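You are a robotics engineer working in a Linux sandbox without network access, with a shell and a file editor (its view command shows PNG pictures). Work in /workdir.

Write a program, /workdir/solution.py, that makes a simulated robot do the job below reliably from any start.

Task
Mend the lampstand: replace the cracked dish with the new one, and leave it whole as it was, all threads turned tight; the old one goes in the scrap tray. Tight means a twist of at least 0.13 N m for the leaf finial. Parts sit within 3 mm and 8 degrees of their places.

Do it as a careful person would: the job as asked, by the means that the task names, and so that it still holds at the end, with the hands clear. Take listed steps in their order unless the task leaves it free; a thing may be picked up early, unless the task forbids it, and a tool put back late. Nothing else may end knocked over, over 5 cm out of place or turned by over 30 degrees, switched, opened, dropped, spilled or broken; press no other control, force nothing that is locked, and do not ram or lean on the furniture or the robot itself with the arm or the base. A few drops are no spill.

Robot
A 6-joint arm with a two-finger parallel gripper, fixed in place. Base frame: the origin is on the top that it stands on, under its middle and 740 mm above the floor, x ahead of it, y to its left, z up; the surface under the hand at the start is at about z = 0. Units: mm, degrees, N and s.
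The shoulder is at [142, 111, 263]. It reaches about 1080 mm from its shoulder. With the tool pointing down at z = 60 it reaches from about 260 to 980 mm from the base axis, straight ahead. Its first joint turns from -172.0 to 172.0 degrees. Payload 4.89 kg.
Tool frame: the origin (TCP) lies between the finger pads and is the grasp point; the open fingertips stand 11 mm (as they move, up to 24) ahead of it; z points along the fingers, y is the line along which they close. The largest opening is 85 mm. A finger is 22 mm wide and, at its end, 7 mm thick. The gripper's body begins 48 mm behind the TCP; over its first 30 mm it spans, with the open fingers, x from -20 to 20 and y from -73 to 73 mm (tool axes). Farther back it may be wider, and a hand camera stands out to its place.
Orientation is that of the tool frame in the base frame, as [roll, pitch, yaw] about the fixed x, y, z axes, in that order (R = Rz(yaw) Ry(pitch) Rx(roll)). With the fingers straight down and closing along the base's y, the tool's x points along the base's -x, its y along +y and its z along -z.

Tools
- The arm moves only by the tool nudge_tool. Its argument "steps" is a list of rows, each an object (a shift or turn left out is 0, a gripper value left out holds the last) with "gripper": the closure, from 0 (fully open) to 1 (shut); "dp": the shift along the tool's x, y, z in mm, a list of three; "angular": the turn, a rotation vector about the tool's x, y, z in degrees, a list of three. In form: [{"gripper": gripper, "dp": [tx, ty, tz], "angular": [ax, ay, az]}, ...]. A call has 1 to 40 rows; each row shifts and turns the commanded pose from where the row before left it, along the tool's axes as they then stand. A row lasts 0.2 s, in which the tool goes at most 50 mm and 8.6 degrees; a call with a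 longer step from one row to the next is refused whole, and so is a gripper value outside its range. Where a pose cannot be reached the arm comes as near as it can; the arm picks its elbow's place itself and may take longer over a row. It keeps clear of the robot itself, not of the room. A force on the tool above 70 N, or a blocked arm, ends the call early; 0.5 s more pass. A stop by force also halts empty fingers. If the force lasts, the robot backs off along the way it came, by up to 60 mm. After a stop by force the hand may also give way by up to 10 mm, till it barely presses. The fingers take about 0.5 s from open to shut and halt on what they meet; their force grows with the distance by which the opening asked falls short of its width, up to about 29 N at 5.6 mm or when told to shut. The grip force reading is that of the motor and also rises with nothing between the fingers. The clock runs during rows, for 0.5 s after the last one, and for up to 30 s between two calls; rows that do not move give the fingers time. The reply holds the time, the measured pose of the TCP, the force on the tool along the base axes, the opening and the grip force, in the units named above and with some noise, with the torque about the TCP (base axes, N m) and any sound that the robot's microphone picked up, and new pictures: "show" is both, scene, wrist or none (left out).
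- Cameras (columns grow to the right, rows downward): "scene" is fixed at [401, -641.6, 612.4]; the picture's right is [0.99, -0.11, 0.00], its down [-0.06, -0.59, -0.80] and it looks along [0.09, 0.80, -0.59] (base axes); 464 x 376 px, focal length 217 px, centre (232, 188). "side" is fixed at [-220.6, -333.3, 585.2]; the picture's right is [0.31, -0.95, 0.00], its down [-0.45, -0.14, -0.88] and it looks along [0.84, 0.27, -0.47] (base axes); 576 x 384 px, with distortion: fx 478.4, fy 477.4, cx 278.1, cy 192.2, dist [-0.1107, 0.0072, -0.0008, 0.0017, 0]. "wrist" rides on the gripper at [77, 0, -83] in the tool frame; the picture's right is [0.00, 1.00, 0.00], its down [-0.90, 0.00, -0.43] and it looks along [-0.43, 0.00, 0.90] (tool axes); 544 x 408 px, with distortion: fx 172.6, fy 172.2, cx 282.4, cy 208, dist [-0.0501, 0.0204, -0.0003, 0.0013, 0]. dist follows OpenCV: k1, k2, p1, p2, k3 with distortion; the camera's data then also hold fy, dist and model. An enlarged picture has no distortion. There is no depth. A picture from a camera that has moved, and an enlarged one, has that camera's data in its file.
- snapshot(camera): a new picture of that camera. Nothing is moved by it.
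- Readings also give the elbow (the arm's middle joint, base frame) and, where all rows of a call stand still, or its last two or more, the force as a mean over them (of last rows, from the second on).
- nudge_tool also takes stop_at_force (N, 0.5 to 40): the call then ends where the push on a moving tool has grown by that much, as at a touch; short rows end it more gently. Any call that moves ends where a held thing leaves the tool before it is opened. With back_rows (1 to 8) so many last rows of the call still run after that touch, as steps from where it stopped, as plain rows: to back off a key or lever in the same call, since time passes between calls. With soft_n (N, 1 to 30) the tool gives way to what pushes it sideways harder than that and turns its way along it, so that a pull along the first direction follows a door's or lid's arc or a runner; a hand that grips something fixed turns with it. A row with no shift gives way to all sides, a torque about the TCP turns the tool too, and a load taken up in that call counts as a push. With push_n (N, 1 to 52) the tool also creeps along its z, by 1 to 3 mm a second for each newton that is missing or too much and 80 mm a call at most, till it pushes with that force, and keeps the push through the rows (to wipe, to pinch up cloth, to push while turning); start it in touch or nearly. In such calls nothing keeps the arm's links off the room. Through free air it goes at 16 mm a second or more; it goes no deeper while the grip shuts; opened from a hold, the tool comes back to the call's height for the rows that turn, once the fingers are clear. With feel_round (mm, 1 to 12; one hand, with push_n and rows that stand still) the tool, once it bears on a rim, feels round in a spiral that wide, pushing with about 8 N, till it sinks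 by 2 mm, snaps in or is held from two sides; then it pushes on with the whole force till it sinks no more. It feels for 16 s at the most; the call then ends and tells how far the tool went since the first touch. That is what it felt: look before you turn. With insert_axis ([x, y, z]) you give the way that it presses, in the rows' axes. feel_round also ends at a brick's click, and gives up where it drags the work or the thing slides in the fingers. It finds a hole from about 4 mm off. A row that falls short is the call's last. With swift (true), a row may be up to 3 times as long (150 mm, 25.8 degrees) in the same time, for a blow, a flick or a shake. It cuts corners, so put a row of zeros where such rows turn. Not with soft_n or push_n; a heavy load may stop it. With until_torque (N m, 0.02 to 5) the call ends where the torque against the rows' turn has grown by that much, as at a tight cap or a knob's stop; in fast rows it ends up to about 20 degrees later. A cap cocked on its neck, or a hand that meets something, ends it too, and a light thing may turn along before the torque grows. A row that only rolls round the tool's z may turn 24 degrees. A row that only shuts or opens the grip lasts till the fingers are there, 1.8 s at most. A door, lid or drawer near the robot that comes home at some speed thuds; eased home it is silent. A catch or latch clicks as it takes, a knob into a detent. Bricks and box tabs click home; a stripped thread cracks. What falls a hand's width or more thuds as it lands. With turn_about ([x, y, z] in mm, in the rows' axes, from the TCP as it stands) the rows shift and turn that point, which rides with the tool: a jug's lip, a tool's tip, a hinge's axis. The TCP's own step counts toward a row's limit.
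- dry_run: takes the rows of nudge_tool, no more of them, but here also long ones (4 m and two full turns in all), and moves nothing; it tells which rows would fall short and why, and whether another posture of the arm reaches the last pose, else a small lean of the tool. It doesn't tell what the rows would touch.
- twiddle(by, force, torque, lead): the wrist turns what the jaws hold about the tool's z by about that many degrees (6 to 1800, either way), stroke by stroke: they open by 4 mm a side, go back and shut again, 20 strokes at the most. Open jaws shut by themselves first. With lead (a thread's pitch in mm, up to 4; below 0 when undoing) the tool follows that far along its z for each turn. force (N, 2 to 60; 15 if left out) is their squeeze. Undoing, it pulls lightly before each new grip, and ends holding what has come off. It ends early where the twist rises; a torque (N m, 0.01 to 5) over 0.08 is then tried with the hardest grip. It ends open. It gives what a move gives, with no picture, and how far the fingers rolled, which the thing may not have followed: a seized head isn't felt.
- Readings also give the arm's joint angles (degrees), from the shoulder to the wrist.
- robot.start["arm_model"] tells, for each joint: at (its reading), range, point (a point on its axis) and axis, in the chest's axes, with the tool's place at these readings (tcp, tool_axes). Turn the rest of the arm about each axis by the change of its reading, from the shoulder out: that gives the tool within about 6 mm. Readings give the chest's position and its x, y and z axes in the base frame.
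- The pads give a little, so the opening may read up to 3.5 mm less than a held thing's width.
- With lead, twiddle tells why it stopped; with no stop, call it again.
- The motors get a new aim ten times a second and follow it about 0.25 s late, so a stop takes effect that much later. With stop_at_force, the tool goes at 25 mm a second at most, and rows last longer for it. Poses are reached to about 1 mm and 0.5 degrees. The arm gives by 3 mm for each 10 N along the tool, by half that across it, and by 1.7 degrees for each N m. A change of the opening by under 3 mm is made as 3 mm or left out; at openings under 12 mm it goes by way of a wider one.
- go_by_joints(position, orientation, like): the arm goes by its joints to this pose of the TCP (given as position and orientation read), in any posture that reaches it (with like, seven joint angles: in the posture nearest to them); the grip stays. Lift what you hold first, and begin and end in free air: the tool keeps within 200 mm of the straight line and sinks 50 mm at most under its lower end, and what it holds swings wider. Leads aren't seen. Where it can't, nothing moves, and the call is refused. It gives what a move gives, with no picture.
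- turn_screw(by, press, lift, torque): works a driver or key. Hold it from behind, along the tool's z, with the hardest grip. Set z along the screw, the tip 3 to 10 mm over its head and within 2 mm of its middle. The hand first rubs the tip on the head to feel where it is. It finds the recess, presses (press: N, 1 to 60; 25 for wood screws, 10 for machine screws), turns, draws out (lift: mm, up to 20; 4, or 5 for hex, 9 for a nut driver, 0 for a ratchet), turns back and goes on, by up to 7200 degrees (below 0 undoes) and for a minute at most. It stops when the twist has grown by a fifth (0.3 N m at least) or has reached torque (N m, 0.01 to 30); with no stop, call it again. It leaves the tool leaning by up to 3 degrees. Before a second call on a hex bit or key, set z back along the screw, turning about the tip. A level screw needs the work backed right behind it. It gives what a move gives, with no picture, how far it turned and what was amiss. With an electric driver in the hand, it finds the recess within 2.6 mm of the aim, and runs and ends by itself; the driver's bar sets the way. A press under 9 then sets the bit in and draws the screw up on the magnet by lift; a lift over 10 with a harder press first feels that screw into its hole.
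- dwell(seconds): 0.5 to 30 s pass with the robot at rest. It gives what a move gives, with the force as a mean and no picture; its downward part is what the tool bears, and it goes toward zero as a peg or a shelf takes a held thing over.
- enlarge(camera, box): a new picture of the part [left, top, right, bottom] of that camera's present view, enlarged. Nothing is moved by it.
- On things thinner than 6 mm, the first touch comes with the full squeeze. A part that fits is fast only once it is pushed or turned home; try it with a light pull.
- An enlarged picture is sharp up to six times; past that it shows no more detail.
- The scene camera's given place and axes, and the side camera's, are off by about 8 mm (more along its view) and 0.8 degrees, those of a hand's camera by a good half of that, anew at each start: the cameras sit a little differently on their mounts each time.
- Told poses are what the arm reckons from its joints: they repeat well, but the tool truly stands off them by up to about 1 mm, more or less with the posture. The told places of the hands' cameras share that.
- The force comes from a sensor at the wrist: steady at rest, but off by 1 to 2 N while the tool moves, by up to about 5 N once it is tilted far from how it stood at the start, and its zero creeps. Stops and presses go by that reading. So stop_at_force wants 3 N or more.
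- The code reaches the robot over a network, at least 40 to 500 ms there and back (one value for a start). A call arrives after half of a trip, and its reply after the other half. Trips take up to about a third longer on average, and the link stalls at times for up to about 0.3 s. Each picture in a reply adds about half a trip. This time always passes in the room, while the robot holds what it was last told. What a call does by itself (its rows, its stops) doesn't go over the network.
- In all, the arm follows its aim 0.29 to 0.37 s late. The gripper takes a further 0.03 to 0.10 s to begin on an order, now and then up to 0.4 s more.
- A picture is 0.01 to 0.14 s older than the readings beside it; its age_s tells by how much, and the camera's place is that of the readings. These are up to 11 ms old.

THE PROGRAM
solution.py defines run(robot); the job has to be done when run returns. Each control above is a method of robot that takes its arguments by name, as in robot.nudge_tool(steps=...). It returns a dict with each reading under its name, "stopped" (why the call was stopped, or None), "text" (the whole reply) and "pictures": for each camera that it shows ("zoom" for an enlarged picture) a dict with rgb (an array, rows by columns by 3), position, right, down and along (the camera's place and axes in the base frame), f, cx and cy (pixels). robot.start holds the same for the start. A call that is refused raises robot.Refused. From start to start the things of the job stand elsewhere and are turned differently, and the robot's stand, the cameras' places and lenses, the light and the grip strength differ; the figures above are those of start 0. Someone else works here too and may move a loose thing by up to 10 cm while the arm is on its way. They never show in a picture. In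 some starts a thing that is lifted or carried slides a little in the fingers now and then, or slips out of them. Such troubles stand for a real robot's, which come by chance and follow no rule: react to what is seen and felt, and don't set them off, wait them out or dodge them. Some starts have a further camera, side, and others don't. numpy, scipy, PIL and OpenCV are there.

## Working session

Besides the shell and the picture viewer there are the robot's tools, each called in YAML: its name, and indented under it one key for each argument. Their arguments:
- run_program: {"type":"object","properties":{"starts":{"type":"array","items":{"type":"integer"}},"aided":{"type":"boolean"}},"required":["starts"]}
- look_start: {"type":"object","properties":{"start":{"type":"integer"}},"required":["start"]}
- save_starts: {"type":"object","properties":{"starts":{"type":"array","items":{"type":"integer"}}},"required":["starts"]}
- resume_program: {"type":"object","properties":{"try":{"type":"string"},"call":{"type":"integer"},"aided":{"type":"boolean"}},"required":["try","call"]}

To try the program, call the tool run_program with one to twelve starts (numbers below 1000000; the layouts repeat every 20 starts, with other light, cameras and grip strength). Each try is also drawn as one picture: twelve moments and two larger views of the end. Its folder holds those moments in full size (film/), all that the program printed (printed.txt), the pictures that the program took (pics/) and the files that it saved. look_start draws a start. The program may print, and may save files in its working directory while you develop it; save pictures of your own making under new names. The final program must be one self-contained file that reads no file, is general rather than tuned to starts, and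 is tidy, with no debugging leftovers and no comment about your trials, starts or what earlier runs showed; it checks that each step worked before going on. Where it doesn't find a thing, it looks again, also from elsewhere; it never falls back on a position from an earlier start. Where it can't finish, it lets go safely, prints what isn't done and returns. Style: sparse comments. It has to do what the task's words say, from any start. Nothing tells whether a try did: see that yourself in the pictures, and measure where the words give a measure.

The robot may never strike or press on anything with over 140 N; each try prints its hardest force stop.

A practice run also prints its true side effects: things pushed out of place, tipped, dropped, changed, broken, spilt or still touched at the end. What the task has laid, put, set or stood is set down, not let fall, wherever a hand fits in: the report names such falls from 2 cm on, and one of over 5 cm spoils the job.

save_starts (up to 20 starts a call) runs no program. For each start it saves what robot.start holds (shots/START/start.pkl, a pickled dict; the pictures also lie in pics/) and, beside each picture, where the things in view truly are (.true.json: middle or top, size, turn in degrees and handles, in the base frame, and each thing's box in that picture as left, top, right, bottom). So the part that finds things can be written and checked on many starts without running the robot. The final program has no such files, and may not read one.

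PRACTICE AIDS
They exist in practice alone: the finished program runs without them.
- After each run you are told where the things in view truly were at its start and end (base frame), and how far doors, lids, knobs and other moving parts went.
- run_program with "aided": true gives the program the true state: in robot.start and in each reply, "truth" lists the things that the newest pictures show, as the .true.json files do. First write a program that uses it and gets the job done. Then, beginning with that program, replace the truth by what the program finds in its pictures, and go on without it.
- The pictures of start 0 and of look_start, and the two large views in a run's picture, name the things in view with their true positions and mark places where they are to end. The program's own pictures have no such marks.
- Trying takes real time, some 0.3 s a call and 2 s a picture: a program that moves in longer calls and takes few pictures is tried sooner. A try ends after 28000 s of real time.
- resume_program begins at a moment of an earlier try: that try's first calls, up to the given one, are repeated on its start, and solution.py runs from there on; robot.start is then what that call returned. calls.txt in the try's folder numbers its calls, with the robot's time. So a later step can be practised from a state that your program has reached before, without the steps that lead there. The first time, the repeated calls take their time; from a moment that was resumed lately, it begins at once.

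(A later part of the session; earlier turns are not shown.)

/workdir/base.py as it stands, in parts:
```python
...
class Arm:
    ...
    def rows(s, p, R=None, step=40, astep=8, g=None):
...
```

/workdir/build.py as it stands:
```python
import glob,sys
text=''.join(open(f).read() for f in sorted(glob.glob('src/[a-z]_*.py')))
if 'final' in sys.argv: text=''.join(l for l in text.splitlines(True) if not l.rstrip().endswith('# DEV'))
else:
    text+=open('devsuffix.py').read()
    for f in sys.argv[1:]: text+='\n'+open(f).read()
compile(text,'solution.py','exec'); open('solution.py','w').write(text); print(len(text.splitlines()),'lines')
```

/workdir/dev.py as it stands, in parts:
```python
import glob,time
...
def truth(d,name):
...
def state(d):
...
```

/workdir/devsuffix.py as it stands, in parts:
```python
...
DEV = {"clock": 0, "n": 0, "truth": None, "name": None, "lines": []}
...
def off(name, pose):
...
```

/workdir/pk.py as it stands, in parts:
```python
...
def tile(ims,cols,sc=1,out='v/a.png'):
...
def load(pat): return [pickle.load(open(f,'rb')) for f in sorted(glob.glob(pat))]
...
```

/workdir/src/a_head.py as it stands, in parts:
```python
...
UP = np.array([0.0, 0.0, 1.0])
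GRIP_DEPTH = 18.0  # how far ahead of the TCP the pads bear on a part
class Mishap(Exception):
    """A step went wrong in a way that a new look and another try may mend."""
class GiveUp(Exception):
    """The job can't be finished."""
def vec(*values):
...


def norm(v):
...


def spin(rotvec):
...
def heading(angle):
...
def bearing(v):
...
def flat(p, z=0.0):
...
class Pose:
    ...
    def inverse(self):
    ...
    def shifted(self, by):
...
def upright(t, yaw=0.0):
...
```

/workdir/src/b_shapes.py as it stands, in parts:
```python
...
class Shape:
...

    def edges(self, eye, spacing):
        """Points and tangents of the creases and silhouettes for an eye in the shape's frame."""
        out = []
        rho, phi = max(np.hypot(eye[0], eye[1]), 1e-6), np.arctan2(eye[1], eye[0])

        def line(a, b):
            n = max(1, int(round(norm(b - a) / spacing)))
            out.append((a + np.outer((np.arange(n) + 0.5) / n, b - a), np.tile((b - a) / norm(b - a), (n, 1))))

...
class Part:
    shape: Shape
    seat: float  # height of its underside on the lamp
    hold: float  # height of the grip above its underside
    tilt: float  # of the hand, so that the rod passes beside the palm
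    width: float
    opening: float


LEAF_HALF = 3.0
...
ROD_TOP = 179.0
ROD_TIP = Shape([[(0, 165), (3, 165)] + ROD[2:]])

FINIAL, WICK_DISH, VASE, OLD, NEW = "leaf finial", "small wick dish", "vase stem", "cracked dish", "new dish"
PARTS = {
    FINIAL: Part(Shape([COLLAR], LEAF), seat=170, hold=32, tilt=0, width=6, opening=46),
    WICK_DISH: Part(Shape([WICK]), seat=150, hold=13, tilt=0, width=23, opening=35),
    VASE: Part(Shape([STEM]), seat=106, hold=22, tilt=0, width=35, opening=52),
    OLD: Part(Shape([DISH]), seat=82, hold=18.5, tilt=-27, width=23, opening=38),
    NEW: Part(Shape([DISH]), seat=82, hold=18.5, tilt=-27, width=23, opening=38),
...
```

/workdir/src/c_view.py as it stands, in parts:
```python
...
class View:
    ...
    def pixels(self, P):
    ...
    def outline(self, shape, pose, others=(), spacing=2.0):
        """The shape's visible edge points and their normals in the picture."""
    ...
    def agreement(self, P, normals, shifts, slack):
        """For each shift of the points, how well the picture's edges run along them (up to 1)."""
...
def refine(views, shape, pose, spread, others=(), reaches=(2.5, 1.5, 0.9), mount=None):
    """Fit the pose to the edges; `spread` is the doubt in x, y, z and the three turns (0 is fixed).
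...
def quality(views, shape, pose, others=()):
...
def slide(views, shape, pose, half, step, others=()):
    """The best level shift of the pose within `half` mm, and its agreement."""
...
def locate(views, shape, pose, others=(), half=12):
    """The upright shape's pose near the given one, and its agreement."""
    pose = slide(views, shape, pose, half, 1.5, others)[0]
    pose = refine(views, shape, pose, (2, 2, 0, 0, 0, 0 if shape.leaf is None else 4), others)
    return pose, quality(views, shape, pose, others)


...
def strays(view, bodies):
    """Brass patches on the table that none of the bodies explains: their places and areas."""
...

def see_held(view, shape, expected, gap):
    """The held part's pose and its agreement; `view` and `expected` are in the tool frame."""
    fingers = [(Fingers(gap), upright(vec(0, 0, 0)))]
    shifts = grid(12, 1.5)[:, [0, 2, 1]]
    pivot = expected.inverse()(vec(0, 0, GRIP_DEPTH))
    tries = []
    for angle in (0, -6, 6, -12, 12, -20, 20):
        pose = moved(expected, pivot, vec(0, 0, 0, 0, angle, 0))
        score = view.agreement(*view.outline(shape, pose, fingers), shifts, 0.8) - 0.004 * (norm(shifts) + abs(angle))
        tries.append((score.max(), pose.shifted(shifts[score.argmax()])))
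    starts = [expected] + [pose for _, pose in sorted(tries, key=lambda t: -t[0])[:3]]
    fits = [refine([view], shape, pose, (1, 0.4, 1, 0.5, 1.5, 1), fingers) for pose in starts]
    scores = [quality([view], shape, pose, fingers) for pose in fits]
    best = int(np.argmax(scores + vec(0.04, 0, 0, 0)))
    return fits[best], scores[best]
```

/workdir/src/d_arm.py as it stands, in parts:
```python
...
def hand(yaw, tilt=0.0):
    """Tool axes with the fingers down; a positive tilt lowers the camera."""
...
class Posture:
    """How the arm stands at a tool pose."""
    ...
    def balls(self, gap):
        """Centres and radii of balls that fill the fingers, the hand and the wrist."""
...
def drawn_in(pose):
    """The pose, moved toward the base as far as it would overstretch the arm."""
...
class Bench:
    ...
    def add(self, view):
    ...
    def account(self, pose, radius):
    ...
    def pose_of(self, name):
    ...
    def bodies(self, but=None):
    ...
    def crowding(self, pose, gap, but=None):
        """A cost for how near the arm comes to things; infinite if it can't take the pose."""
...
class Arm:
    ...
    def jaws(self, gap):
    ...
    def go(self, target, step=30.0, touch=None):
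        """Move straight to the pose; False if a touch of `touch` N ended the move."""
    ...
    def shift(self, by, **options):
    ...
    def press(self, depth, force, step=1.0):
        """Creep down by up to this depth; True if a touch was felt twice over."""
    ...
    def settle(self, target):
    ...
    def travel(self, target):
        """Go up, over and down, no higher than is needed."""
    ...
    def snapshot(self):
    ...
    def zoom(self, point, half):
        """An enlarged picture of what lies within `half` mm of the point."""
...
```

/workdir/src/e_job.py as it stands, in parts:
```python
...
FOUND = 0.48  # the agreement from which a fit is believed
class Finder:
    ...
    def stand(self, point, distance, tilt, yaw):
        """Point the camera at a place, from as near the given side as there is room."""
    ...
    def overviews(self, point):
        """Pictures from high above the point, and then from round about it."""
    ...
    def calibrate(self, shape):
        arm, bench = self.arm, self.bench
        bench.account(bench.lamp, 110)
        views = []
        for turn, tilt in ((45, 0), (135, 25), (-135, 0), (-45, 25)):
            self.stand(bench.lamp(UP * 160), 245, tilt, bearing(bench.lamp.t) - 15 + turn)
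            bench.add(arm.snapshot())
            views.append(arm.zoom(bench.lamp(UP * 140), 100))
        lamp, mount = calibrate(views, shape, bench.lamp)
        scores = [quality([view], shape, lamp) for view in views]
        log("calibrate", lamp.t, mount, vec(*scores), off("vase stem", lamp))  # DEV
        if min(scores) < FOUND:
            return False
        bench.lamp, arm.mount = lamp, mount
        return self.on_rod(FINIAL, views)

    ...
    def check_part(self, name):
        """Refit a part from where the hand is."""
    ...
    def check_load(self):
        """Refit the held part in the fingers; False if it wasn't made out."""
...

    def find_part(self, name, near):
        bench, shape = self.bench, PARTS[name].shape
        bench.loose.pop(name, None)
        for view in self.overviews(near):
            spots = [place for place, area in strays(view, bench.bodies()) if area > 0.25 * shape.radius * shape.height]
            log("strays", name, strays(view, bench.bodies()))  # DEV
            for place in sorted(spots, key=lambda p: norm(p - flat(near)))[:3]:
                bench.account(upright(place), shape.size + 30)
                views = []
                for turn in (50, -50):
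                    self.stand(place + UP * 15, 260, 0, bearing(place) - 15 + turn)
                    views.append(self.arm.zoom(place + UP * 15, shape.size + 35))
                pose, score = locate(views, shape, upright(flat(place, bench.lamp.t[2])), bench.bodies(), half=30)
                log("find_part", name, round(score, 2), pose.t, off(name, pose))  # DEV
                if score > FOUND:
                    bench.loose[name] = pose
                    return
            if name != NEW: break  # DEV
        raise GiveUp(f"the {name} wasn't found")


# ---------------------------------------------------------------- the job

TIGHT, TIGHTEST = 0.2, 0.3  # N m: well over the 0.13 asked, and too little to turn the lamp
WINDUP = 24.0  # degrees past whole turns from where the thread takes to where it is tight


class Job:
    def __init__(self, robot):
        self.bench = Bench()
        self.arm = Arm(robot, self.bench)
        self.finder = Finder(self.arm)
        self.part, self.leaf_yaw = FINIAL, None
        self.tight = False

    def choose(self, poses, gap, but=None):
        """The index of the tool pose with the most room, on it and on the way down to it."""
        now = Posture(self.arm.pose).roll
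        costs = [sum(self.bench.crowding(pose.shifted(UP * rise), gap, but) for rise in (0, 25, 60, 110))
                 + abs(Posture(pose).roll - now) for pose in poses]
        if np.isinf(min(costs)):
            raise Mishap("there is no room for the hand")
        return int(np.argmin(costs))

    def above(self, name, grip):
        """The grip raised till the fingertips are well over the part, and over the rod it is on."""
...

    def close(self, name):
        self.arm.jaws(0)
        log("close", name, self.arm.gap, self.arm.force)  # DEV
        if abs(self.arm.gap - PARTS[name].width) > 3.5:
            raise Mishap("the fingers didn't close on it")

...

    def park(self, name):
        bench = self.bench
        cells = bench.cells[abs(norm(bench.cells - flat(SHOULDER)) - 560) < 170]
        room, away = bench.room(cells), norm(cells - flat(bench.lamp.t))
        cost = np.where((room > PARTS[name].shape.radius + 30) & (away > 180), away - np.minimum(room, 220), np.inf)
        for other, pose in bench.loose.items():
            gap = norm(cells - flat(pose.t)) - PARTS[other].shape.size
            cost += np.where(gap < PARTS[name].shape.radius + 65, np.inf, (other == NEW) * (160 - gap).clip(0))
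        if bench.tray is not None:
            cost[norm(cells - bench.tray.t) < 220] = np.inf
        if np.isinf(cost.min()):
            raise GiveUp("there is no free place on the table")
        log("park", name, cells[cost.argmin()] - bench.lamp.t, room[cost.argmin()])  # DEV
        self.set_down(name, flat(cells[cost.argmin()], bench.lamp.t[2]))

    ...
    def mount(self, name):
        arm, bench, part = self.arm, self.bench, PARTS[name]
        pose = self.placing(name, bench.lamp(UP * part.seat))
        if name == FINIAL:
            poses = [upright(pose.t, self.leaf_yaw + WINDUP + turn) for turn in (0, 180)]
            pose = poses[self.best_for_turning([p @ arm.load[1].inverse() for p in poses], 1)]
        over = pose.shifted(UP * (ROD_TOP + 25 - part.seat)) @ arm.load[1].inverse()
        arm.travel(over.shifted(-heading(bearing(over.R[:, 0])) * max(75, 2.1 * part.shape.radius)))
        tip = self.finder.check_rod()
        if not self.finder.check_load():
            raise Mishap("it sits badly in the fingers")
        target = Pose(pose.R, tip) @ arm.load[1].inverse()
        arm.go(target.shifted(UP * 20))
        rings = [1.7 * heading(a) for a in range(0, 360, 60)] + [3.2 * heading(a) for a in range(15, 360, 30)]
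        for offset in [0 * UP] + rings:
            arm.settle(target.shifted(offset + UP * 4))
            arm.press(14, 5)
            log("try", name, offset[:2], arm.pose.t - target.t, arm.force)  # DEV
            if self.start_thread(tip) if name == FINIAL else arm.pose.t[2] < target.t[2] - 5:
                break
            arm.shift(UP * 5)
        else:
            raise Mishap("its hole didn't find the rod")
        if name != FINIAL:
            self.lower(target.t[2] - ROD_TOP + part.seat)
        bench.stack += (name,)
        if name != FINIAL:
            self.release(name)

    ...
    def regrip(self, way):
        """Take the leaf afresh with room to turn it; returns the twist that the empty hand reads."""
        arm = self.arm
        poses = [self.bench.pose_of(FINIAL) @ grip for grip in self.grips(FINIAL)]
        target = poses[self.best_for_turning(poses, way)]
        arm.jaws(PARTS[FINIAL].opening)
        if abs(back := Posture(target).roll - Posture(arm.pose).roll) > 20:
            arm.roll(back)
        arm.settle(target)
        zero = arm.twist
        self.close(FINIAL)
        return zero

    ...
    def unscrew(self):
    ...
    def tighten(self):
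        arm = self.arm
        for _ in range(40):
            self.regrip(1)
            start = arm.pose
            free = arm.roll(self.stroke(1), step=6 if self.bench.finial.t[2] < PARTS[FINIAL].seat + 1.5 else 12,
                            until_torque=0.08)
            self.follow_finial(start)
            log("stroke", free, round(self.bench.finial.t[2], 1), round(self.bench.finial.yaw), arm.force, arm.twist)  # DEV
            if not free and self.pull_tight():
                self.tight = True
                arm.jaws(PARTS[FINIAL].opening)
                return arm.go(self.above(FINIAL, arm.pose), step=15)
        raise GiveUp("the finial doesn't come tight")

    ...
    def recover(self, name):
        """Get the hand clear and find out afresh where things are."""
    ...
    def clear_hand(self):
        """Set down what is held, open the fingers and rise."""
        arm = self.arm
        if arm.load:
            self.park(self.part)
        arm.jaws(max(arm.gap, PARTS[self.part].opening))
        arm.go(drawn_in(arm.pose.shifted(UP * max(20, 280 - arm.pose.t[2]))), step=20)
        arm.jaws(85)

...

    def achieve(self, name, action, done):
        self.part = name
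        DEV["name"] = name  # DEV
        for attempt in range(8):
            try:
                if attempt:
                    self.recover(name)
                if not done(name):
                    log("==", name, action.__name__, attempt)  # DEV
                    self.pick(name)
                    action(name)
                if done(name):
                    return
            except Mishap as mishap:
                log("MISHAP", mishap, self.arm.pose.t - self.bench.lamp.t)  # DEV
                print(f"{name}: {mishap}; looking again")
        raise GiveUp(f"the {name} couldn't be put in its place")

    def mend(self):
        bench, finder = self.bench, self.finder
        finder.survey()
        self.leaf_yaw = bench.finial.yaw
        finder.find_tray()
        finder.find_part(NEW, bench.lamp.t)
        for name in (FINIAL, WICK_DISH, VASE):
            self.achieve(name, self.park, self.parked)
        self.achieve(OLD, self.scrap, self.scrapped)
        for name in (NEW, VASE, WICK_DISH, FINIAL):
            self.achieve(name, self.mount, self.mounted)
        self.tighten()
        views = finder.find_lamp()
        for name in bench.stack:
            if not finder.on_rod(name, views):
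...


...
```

View /workdir/v/a.png

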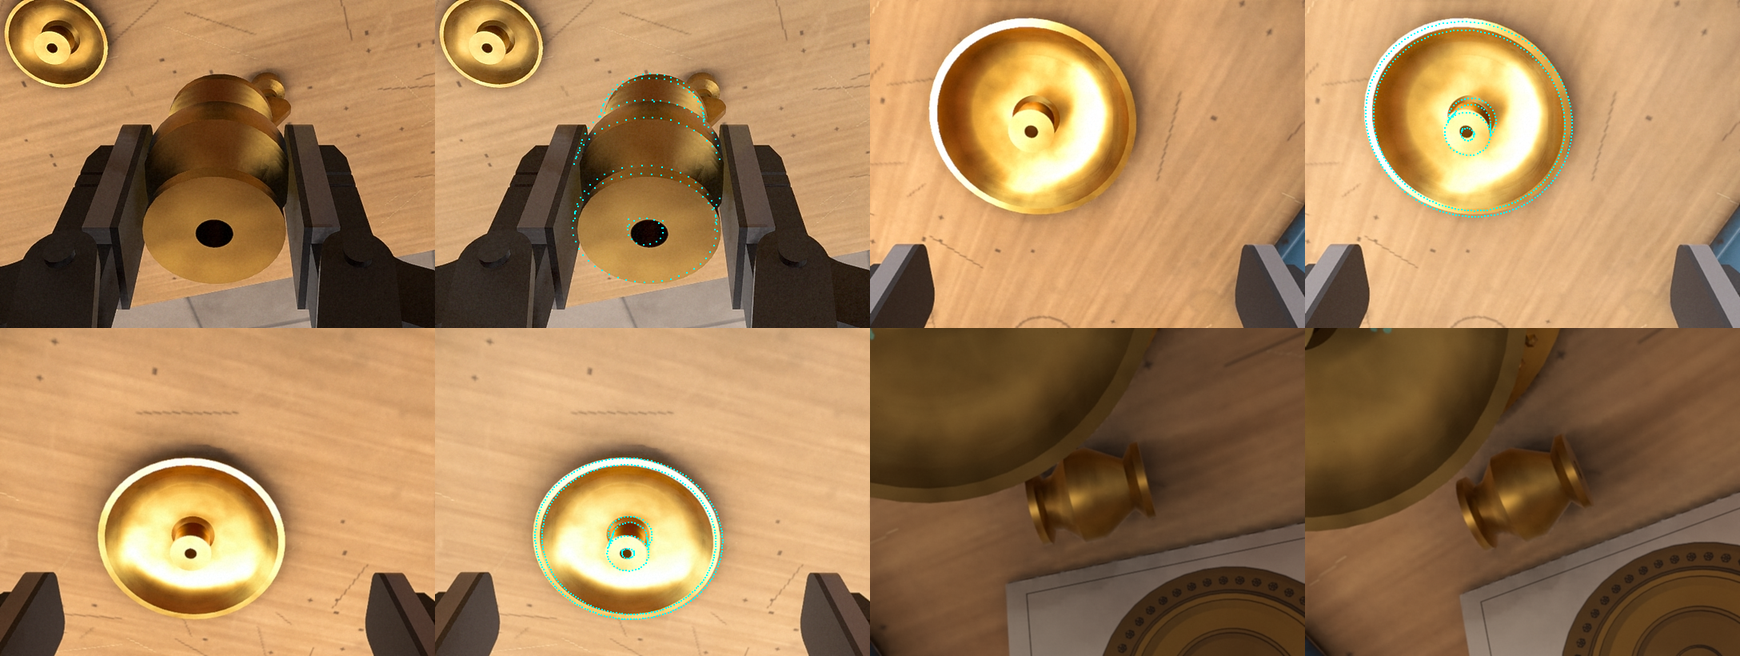

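```bash
cd /workdir && head -2 runs/013_start0/log.txt | cut -c1-150; grep -h "lamp [0-4]\| rod \| load \|try new\|try small\|try leaf" runs/013_start0/log.txt | tail -22 | cut -c1-110; python - <<'E'
from dev import *
ims=[]
for f in ['runs/013_start0/d035*','runs/013_start0/d030*','runs/013_start11/d030*']:
    d=load(f)[0]; v,b,way=state(d); tip=refine([v],ROD_TIP,slide([v],ROD_TIP,b.lamp,2.4,.4)[0],(1,1,0,0,0,0),reaches=(.8,.5))
    c=v.pixels(tip(UP*179)).astype(int); crop=lambda im: cv2.resize(im[max(c[1]-70,0):c[1]+70,c[0]-70:c[0]+70],None,fx=3,fy=3,interpolation=cv2.INTER_CUBIC)
    im=v.rgb.copy()
    P,n=v.outline(ROD_TIP,tip,spacing=.7)
    for u in np.round(v.pixels(P)).astype(int): im[u[1],u[0]]=(0,255,255)
    ims+=[crop(v.rgb),crop(im)]; print(tip.t,b.lamp.t,truth(d,'foot'),Posture(way[0][1]).yaw)
tile(ims,4,1)
E
```

```text
  27 #9 calibrate [601.1 -90.8  -0.7] [ 4.2 -0.2  5.1  0.1  0.2 -0. ] [0.7 0.7 0.7 0.7] T:[ 1.1 -0.8]
  27 #9 on_rod leaf finial 0.63 [ -0.1  -0.  169.9] -0.0 T:[ 1.  -0.8 -0.8] tilt 0 yaw 0.0
 275 #21 load 0.85 [ 0.6 -0.7 -0.5] [0.  0.3 0. ] T:[ 0.7 -1.5 -0.5] tilt 0 yaw -15.0
 291 #23 lamp 1 0.79 [-0.4 -0.1  0. ] T:[ 1.4 -0.6]
 310 #25 load 0.85 [-0.9 -0.8  1.5] [ 0.1 -0.2  0.1] T:[ 1.3  0.4 -1.1] tilt 0 yaw 75.0
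 342 #29 lamp 0 0.63 [-0.2  0.5  0. ] T:[ 1.2 -0.1]
 342 #30 rod 0.58 [ 0.  -0.1  0. ]
 342 #31 load 0.8 [ 0.2 -0.6  0.5] [-0.1  0.3 -0.3] T:[-1.3 -0.8 -1. ] tilt 0 yaw -97.0
 357 #31 try new dish [0. 0.] [ -1.   -0.3 -10.9] [-1.3  0.6 -3.3]
 370 #32 lamp 1 0.79 [ 1.1 -0.6  0. ] T:[ 2.3 -0.7]
 387 #34 lamp 1 0.85 [-0.3 -0.4  0. ] T:[ 2. -1.]
 387 #35 rod 0.6 [-1.2  0.4  0. ]
 387 #36 load 0.75 [-0.2 -0.8 -0.2] [ 0.1  0.6 -0. ] T:[-1.2 -0.3 -0.6] tilt 0 yaw 2.0
 493 #37 lamp 2 0.73 [-0.1  0.7  0. ] T:[ 1.9 -1.4]
 511 #39 lamp 2 0.73 [-0.3  0.3  0. ] T:[ 1.6 -1. ]
 511 #40 rod 0.7 [-0.9  0.2  0. ]
 511 #41 load 0.86 [-0.5 -0.6 -0.5] [-0.1  0.  -0. ] T:[-0.9 -0.4 -0.9] tilt 0 yaw 1.0
 518 #41 try small wick dish [0. 0.] [ -0.2  -0.3 -10. ] [-1.   0.   0.5]
 526 #42 lamp 3 0.78 [ 0.1 -0.2  0. ] T:[ 1.6 -1.2]
 552 #44 lamp 3 0.88 [ 0.7 -0.   0. ] T:[ 2.4 -1.3]
 552 #45 rod 0.8 [-0.6  0.2  0. ]
 552 #46 load 0.72 [-1.4 -0.8  0. ] [ 1.2 -2.5  0.1] T:[-1.  -0.9  2. ] tilt 0 yaw 24.0
 559 #46 try leaf finial [0. 0.] [-1.8  0.5 -0.1] [-5.9  0.   3.2]
 760 #48 find_lamp 0.66 [603.4 -92.1  -0.7] T:[ 1.4 -1.1]
[600.8  -91.6   -0.69] [601.98 -92.04  -0.69] {'name': 'lamp foot', 'centre': [600.0, -91.0, 90.0], 'size': [150.0, 143.0, 179.0], 'yaw': 0.0, 'tilt': 0, 'foot_top_z': [0.0, 179.0]} -104.89947639949652
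[601.17 -91.15  -0.69] [601.16 -91.08  -0.69] {'name': 'lamp foot', 'centre': [600.0, -91.0, 90.0], 'size': [150.0, 143.0, 179.0], 'yaw': 0.0, 'tilt': 0, 'foot_top_z': [0.0, 179.0]} -120.1
[ 501.91 -273.45   -0.7 ] [ 501.22 -274.21   -0.7 ] {'name': 'lamp foot', 'centre': [502.0, -274.0, 90.0], 'size': [150.0, 143.0, 179.0], 'yaw': -45.0, 'tilt': 0, 'foot_top_z': [0.0, 179.0]} -150.17599211834892
```

View /workdir/v/a.png

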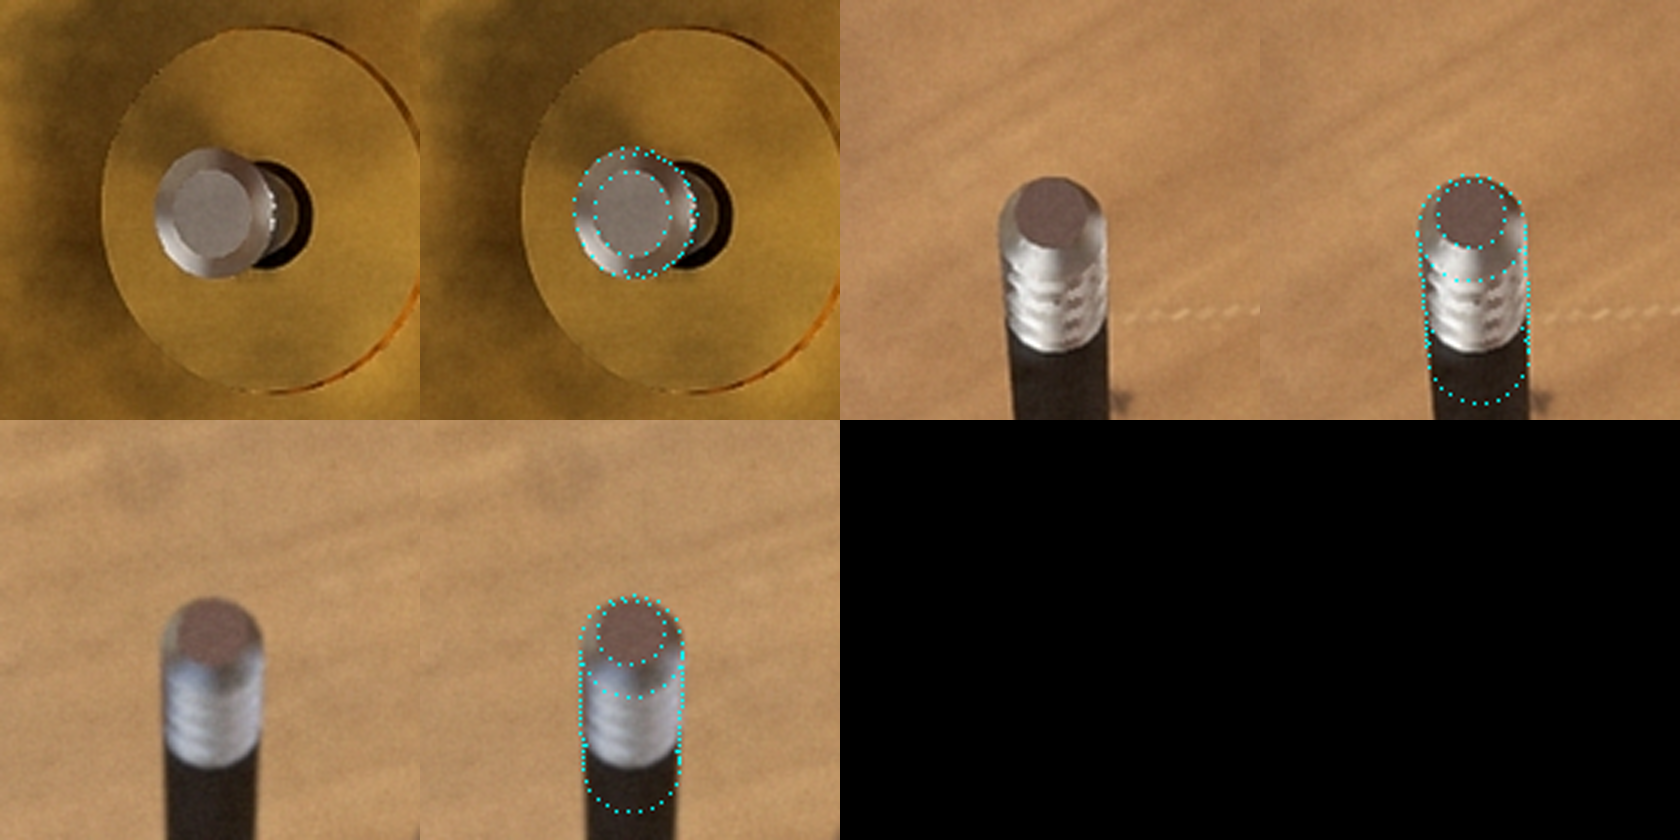

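```bash
cd /workdir && python - <<'E'
s=open('src/b_shapes.py').read()
s=s.replace("[(0, 165), (3, 165)]","[(0, 169.5), (3, 169.5)]")
s=s.replace('''    opening: float
''','''    opening: float
    waist: tuple  # lower end, upper end and width of the round piece to take it by when it has fallen
''')
s=s.replace("opening=46)","opening=46, waist=(1, 12.5, 26))").replace("opening=35)","opening=35, waist=(7, 20, 24))").replace("opening=52)","opening=52, waist=(20, 28, 36))").replace("opening=38)","opening=38, waist=(9, 24, 24))")
s=s.replace('''    def edges(self, eye''','''    def resting(self, axes, place):
        """The pose with these axes in which the shape lies on a level surface, its middle over the place."""
        return Pose(axes, place - flat(axes @ self.middle, (self.skin @ axes[2]).min()))

    def edges(self, eye''')
open('src/b_shapes.py','w').write(s)

s=open('src/c_view.py').read()
s=s.replace('''    """The upright shape's pose near the given one, and its agreement."""''','''    """The shape's pose at the same height and lean near the given one, and its agreement."""''')
s=s.replace("0 if shape.leaf is None else 4), others)","0 if shape.leaf is None and pose.lean < 5 else 4), others)")
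s=s.replace('''def see_held(view''','''def see_fallen(views, shape, places, half, others):
    """The best pose of a shape that lies any way up near one of the places, and its agreement."""
    tries = []
    for lean in range(0, 181, 15):
        for yaw in np.linspace(0, 360, max(1, int(22 * np.sin(np.radians(lean)))), endpoint=False):
            for roll in (0,) if shape.leaf is None else (0, 45, 90, 135):
                axes = spin(UP * yaw) @ spin(vec(lean, 0, 0)) @ spin(UP * roll)
                tries += [slide(views, shape, shape.resting(axes, place), half, 2.5, others) for place in places]
    fits = [refine(views, shape, pose, (3, 3, 3, 10, 10, 10), others, reaches=(3.5, 2.5, 1.5, 1))
            for pose, _ in sorted(tries, key=lambda t: -t[1])[:10]]
    return max(((pose, quality(views, shape, pose, others)) for pose in fits), key=lambda fit: fit[1])


def see_held(view''')
open('src/c_view.py','w').write(s)

s=open('src/e_job.py').read()
a=s.index("        for turn, tilt in ((45, 0)"); b=s.index("        lamp, mount = calibrate(")
s=s[:a]+'''        for turn, tilt, aside in ((45, 0, 105), (45, 0, -20), (135, 25, 0), (-45, 25, 0), (-135, 0, -20), (-135, 0, 105)):
            yaw = bearing(bench.lamp.t) - 15 + turn
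            self.stand(bench.lamp(UP * 160) + aside * heading(yaw), 245, tilt, yaw)
            if aside <= 0:
                bench.add(arm.snapshot())
            views.append(arm.zoom(bench.lamp(UP * 140), 100))
'''+s[b:]
a=s.index("    def find_part(self, name, near):"); b=s.index("# ---------------------------------------------------------------- the job")
s=s[:a]+'''    def find_part(self, name, near):
        """Search the table for a part, and then the dishes that it may have fallen into."""
        bench, shape = self.bench, PARTS[name].shape
        bench.loose.pop(name, None)
        tried = []
        for count, view in enumerate(self.overviews(near)):
            places = [flat(place, bench.lamp.t[2]) for place, area in strays(view, bench.bodies())
                      if area > 0.25 * shape.radius * shape.height]
            log("strays", name, [p - bench.lamp.t for p in places])  # DEV
            for place in sorted(places, key=lambda p: norm(p - flat(near)))[:3]:
                if sum(norm(place - other) < 20 for other in tried) < 2:
                    tried.append(place)
                    bench.account(upright(place), shape.size + 10)
                    if self.examine(name, place, [place], max(22, 0.8 * shape.radius)):
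                        return
            for dish in (OLD, NEW, WICK_DISH) if count == 1 else ():
                if dish != name and (pose := bench.pose_of(dish)) is not None and norm((pose.t - near)[:2]) < 200:
                    ring = [pose(0.62 * PARTS[dish].shape.radius * heading(a) + UP * 5) for a in range(0, 360, 60)]
                    if self.examine(name, pose.t, ring, 17):
                        return
            if count == 1 and name != NEW: break  # DEV
        raise GiveUp(f"the {name} wasn't found")

    def examine(self, name, middle, places, half):
        """Look closely from three sides for a part that rests near one of the places."""
        bench, shape = self.bench, PARTS[name].shape
        beside = (middle - bench.lamp.t)[:2]
        near_lamp = 30 < norm(beside) < 200
        views = []
        for turn in (-65, 0, 65) if near_lamp else (-120, 0, 120):
            yaw = (bearing(-beside) if near_lamp else bearing(middle) - 15) + turn
            self.stand(middle + UP * 15, 350, 0, yaw)
            views.append(self.arm.zoom(middle + UP * 15, shape.size + half + norm(places[0] - middle) + 10))
        pose, score = see_fallen(views, shape, places, half, bench.bodies())
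        log("examine", name, round(score, 2), pose(shape.middle) - bench.lamp.t, "lean %.0f" % pose.lean, off(name, pose))  # DEV
        if score < FOUND:
            return False
        if pose.lean < 4:
            on_table = abs(pose.t[2] - bench.lamp.t[2]) < 2
            pose = upright(flat(pose.t, bench.lamp.t[2]) if on_table else pose.t, pose.yaw)
        bench.loose[name] = pose
        return True


'''+s[b:]

a=s.index("    def choose(self, poses"); b=s.index("    def close(self, name):")
s=s[:a]+'''    def cost(self, pose, gap, but=None, along=None):
        """How badly a tool pose suits, with the way to it; poses that went wrong before count as bad."""
        total = abs(Posture(pose).roll - Posture(self.arm.pose).roll)
        for back in (0, 25, 60, 110):
            total += self.bench.crowding(pose.shifted(back * (-pose.R[:, 2] if along is None else along)), gap, but)
            if np.isinf(total):
                break
        return total + 3000 * sum(norm(pose.t - bad.t) < 25 and abs(pose.R - bad.R).max() < 0.3 for bad in self.failed)

    def way_out(self, name, grip):
        return UP if name in self.bench.stack else -grip.R[:, 2]

    def clear_of(self, name, grip):
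        """The grip drawn back till the fingertips are well over the part, and over the rod it is on."""
        top = self.bench.pose_of(name)(PARTS[name].shape.skin)[:, 2].max()
        if name in self.bench.stack:
            top = max(top, self.bench.lamp.t[2] + ROD_TOP)
        way = self.way_out(name, grip)
        return grip.shifted(way * (top + 26 - grip(UP * 24)[2]) / way[2])

    def plan_grip(self, name):
        """A grip in the part's frame, the width it closes to, and whether it is the proper one."""
        part, pose = PARTS[name], self.bench.pose_of(name)
        if pose.lean < 5:
            grips = proper_grips(part)
            costs = [self.cost(pose @ g, part.opening, name, self.way_out(name, pose @ g)) for g in grips]
            if np.isfinite(min(costs)):
                return grips[np.argmin(costs)], part.width, True
        best = np.inf, None
        for grip, penalty in rescue_grips(part) if name in self.bench.loose else ():
            for turn in range(0, 360, 10):
                turned = upright(0 * UP, turn) @ grip
                tool = pose @ turned
                if penalty < best[0] and tool.R[2, 2] < -0.5 and abs(tool.R[2, 1]) < 0.6:
                    cost = penalty + 4000 * tool.R[2, 1] ** 2 + self.cost(tool, part.waist[2] + 16)
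                    best = min(best, (cost, turned), key=lambda b: b[0])
        if best[1] is None:
            raise GiveUp(f"the {name} lies where the fingers can't take it")
        log("rescue", round(best[0]), "lean %.0f" % (180 - (pose @ best[1]).lean), "to part %.0f" % (180 - best[1].lean), best[1](UP * 18))  # DEV
        return best[1], part.waist[2], False

    def approach(self, name, grip):
        """Look at the part once more and bring the open fingers round it."""
        arm, bench = self.arm, self.bench
        self.failed.append(bench.pose_of(name) @ grip)
        arm.travel(self.clear_of(name, bench.pose_of(name) @ grip))
        self.finder.check_part(name)
        target = bench.pose_of(name) @ grip
        arm.go(self.clear_of(name, target))
        if not arm.go(target, step=5, touch=8):
            raise Mishap("the fingers met something on the way to it")
        arm.settle(target)
        self.failed.pop()

'''+s[b:]
a=s.index("    def close(self, name):"); b=s.index("    def park(self, name):")
s=s[:a]+'''    def close(self, width):
        self.arm.jaws(0)
        log("close", width, self.arm.gap, self.arm.force)  # DEV
        if abs(self.arm.gap - width) > 4:
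            raise Mishap("the fingers didn't close on it")

    def pick(self, name):
        """Take the part and lift it clear; False if it had to be taken in a makeshift grip."""
        arm, bench, part = self.arm, self.bench, PARTS[name]
        grip, width, proper = self.plan_grip(name)
        arm.jaws(part.opening if proper else width + 16)
        self.approach(name, grip)
        lifts = [UP * 8, self.way_out(name, arm.pose) * (12 if proper else 70)]
        if name == FINIAL and name in bench.stack:
            self.unscrew()
        else:
            self.close(width)
            if name in bench.stack:
                lifts = [UP * (ROD_TOP - part.seat + 15)]
        bench.stack = tuple(other for other in bench.stack if other != name)
        bench.loose.pop(name, None)
        arm.load, start = (part.shape, grip.inverse()), arm.pose
        if not all(arm.shift(lift, step=5, touch=14) for lift in lifts):
            arm.go(start, step=3, touch=14)
            arm.load = None
            self.failed.append(start)
            raise Mishap("it didn't come free")
        return proper

    def release(self, name):
        arm = self.arm
        arm.load = None
        arm.jaws(max(PARTS[name].opening, arm.gap + 14))
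        arm.go(self.clear_of(name, arm.pose), step=15)
        self.finder.check_part(name)

    def placing(self, name, place, along=None):
        """A pose for the held part at the place that leaves the hand room: upright, or else on its side."""
        shape, in_hand = self.arm.load
        for leans in ((0,), (90, -90)):
            poses = [shape.resting(spin(UP * yaw) @ spin(in_hand.R[1] * lean), place)
                     for lean in leans for yaw in range(0, 360, 15)]
            tools = [pose @ in_hand.inverse() for pose in poses]
            costs = [self.cost(tool, PARTS[name].opening, along=along) if tool.R[2, 2] < -0.45 else np.inf
                     for tool in tools]
            if np.isfinite(min(costs)):
                return poses[np.argmin(costs)]
        raise GiveUp(f"there is no way to set the {name} down")

    def set_down(self, name, place):
        arm = self.arm
        pose = self.placing(name, place)
        self.failed.append(pose @ arm.load[1].inverse())
        arm.travel(pose.shifted(UP * 30) @ arm.load[1].inverse())
        self.finder.check_load()
        pose = self.placing(name, place)
        target = pose @ arm.load[1].inverse()
        arm.travel(target.shifted(UP * 30))
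        if arm.press(25, 7, step=4):
            raise Mishap("something is in the way where it should go")
        if not arm.press(17, 4.5):
            raise Mishap("nothing took its weight")
        log("down", name, "lean %.0f" % pose.lean, arm.pose.t - target.t)  # DEV
        self.failed.pop()
        self.bench.loose[name] = pose
        self.release(name)

'''+s[b:]
s=s.replace("pose = self.placing(name, bench.lamp(UP * part.seat))","pose = self.placing(name, bench.lamp(UP * part.seat), UP)")
s=s.replace("for grip in self.grips(FINIAL)]","for grip in proper_grips(PARTS[FINIAL])]").replace("self.close(FINIAL)","self.close(PARTS[FINIAL].width)").replace("self.above(FINIAL","self.clear_of(FINIAL")
s=s.replace("        self.tight = False\n\n    def cost","        self.tight = False\n        self.failed = []\n\n    def cost")
s=s.replace('''class Job:''','''def proper_grips(part):
    turns = range(0, 360, 15 if part.shape.leaf is None else 180)
    return [Pose(hand(turn, part.tilt), UP * part.hold) @ upright(-UP * GRIP_DEPTH) for turn in turns]


def rescue_grips(part):
    """Grips across the part's waist, each with a penalty that is least if it lets the part be stood up."""
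    low, high, width = part.waist
    waist = np.outer(np.linspace(low, high, 12), UP)
    found = []
    for tilt in range(-140, 141, 5):
        for hold in np.linspace(low + 3, high + 3, 4):
            for depth in (15, 18, 21):
                grip = Pose(hand(0, tilt), UP * hold) @ upright(-UP * depth)
                on_pad = grip.inverse()(waist)
                margin = np.sort(np.minimum(11 - abs(on_pad[:, 0]), 23.5 - on_pad[:, 2]))[-5]
                centres, radii = Posture(grip.shifted(vec(600, 0, 0))).balls(part.opening)
                lowest = (centres[:-2, 2] - radii[:-2]).min()
                if margin > 2:
                    standing = 40 * max(6 - lowest, 0) ** 2 if lowest > 1.5 and abs(tilt) < 61 else 6000
                    found.append((grip, standing + 60 * max(6 - margin, 0) ** 2))
    return sorted(found, key=lambda f: f[1])


class Job:''')
a=s.index("    def achieve(self, name"); b=s.index("    def mend(self):")
s=s[:a]+'''    def achieve(self, name, action, done):
        self.part, self.failed, lost = name, [], False
        DEV["name"] = name  # DEV
        for _ in range(14):
            try:
                if lost:
                    self.recover(name)
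                    lost = False
                if done(name):
                    return
                log("==", name, action.__name__)  # DEV
                (action if self.pick(name) else self.park)(name)
            except Mishap as mishap:
                log("MISHAP", mishap, self.arm.pose.t - self.bench.lamp.t)  # DEV
                print(f"{name}: {mishap}; looking again")
                lost = True
        raise GiveUp(f"the {name} couldn't be put in its place")

'''+s[b:]
s=s.replace('''        arm.go(drawn_in(arm.pose.shifted(UP * max(20, 280 - arm.pose.t[2]))), step=20)
''','''        if self.part not in self.bench.stack and arm.pose.lean < 150:
            arm.shift(-60 * arm.pose.R[:, 2], step=15)
        arm.go(drawn_in(arm.pose.shifted(UP * max(20, 280 - arm.pose.t[2]))), step=20)
''')
open('src/e_job.py','w').write(s)
E
cat > inject.py <<'E'
import random
_run, _pick = Arm.run, Job.pick
RNG = random.Random()
def pick(self, name):
    if "seeded" not in DEV: DEV["seeded"] = RNG.seed(int(abs(self.arm.robot.start["position"][0]) * 10) + SEED)
    n = DEV.setdefault("picks", {}); key = (name, name in self.bench.stack); n[key] = n.get(key, 0) + 1
    DEV["left"] = RNG.uniform(20, 330) if n[key] == 1 and RNG.random() < CHANCE else None
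    return _pick(self, name)
def run_(self, rows, **kw):
    if self.load and DEV.get("left") is not None:
        for i, row in enumerate(rows):
            DEV["left"] -= norm(vec(*row.get("dp", (0, 0, 0))))
            if DEV["left"] < 0:
                DEV["left"] = None; self.load = None
                _run(self, (rows[:i] + [dict(row, gripper=max(0, 1 - (self.gap + 25) / 85))] + rows[i + 1:i + 3])[:40])
                raise Mishap("DROP")
    return _run(self, rows, **kw)
Arm.run, Job.pick = run_, pick
def tighten(self): self.arm.jaws(46); self.arm.shift(UP * 70)
Job.tighten = tighten
def run(robot, _r=run):
    import builtins; globals()["print"] = lambda *a: builtins.print(*a) if "one" in a[0][:9] else None
    _r(robot)
SEED, CHANCE = 1, 0.7
E
python build.py inject.py; python - <<'E'
from dev import *
D=load('runs/013_start8/d02[45]*'); V=[state(d)[0] for d in D]; b=state(D[0])[1]; t=time.time()
p,q=see_fallen(V,PARTS[VASE].shape,[vec(681,-169,0)],22,b.bodies()); print(p(PARTS[VASE].shape.middle),p.lean,q,time.time()-t,truth(D[0],'stem'))
import pickle
class Rb: start=pickle.load(open('shots/8/start.pkl','rb'))
def log(*a): print(*a)
j=Job(Rb); j.bench=b; b.loose[VASE]=p
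for d in load('runs/013_start8/*overview*'): b.add(state(d)[0])
b.account(b.lamp,110); b.account(p,40); t=time.time()
g,w,pr=j.plan_grip(VASE); T=p@g; print(T.t-b.lamp.t,180-T.lean,180-g.lean,T.R[2,1],j.cost(T,52),time.time()-t,len(rescue_grips(PARTS[VASE])))
E
```

```text
1450 lines
[ 677.84 -172.06   22.9 ] 152.15545008326416 0.5202487892073968 4.4596521854400635 {'name': 'vase stem', 'centre': [677.0, -167.0, 17.0], 'size': [36.0, 34.0, 44.0], 'yaw': -143.0, 'tilt': 90, 'foot_top_z': [-7.0, 42.0]}
[75.95 58.77 37.71] 39.314878369861304 125.00000000000003 0.33512298290505466 29351.578712994393 5.482143878936768 584
```

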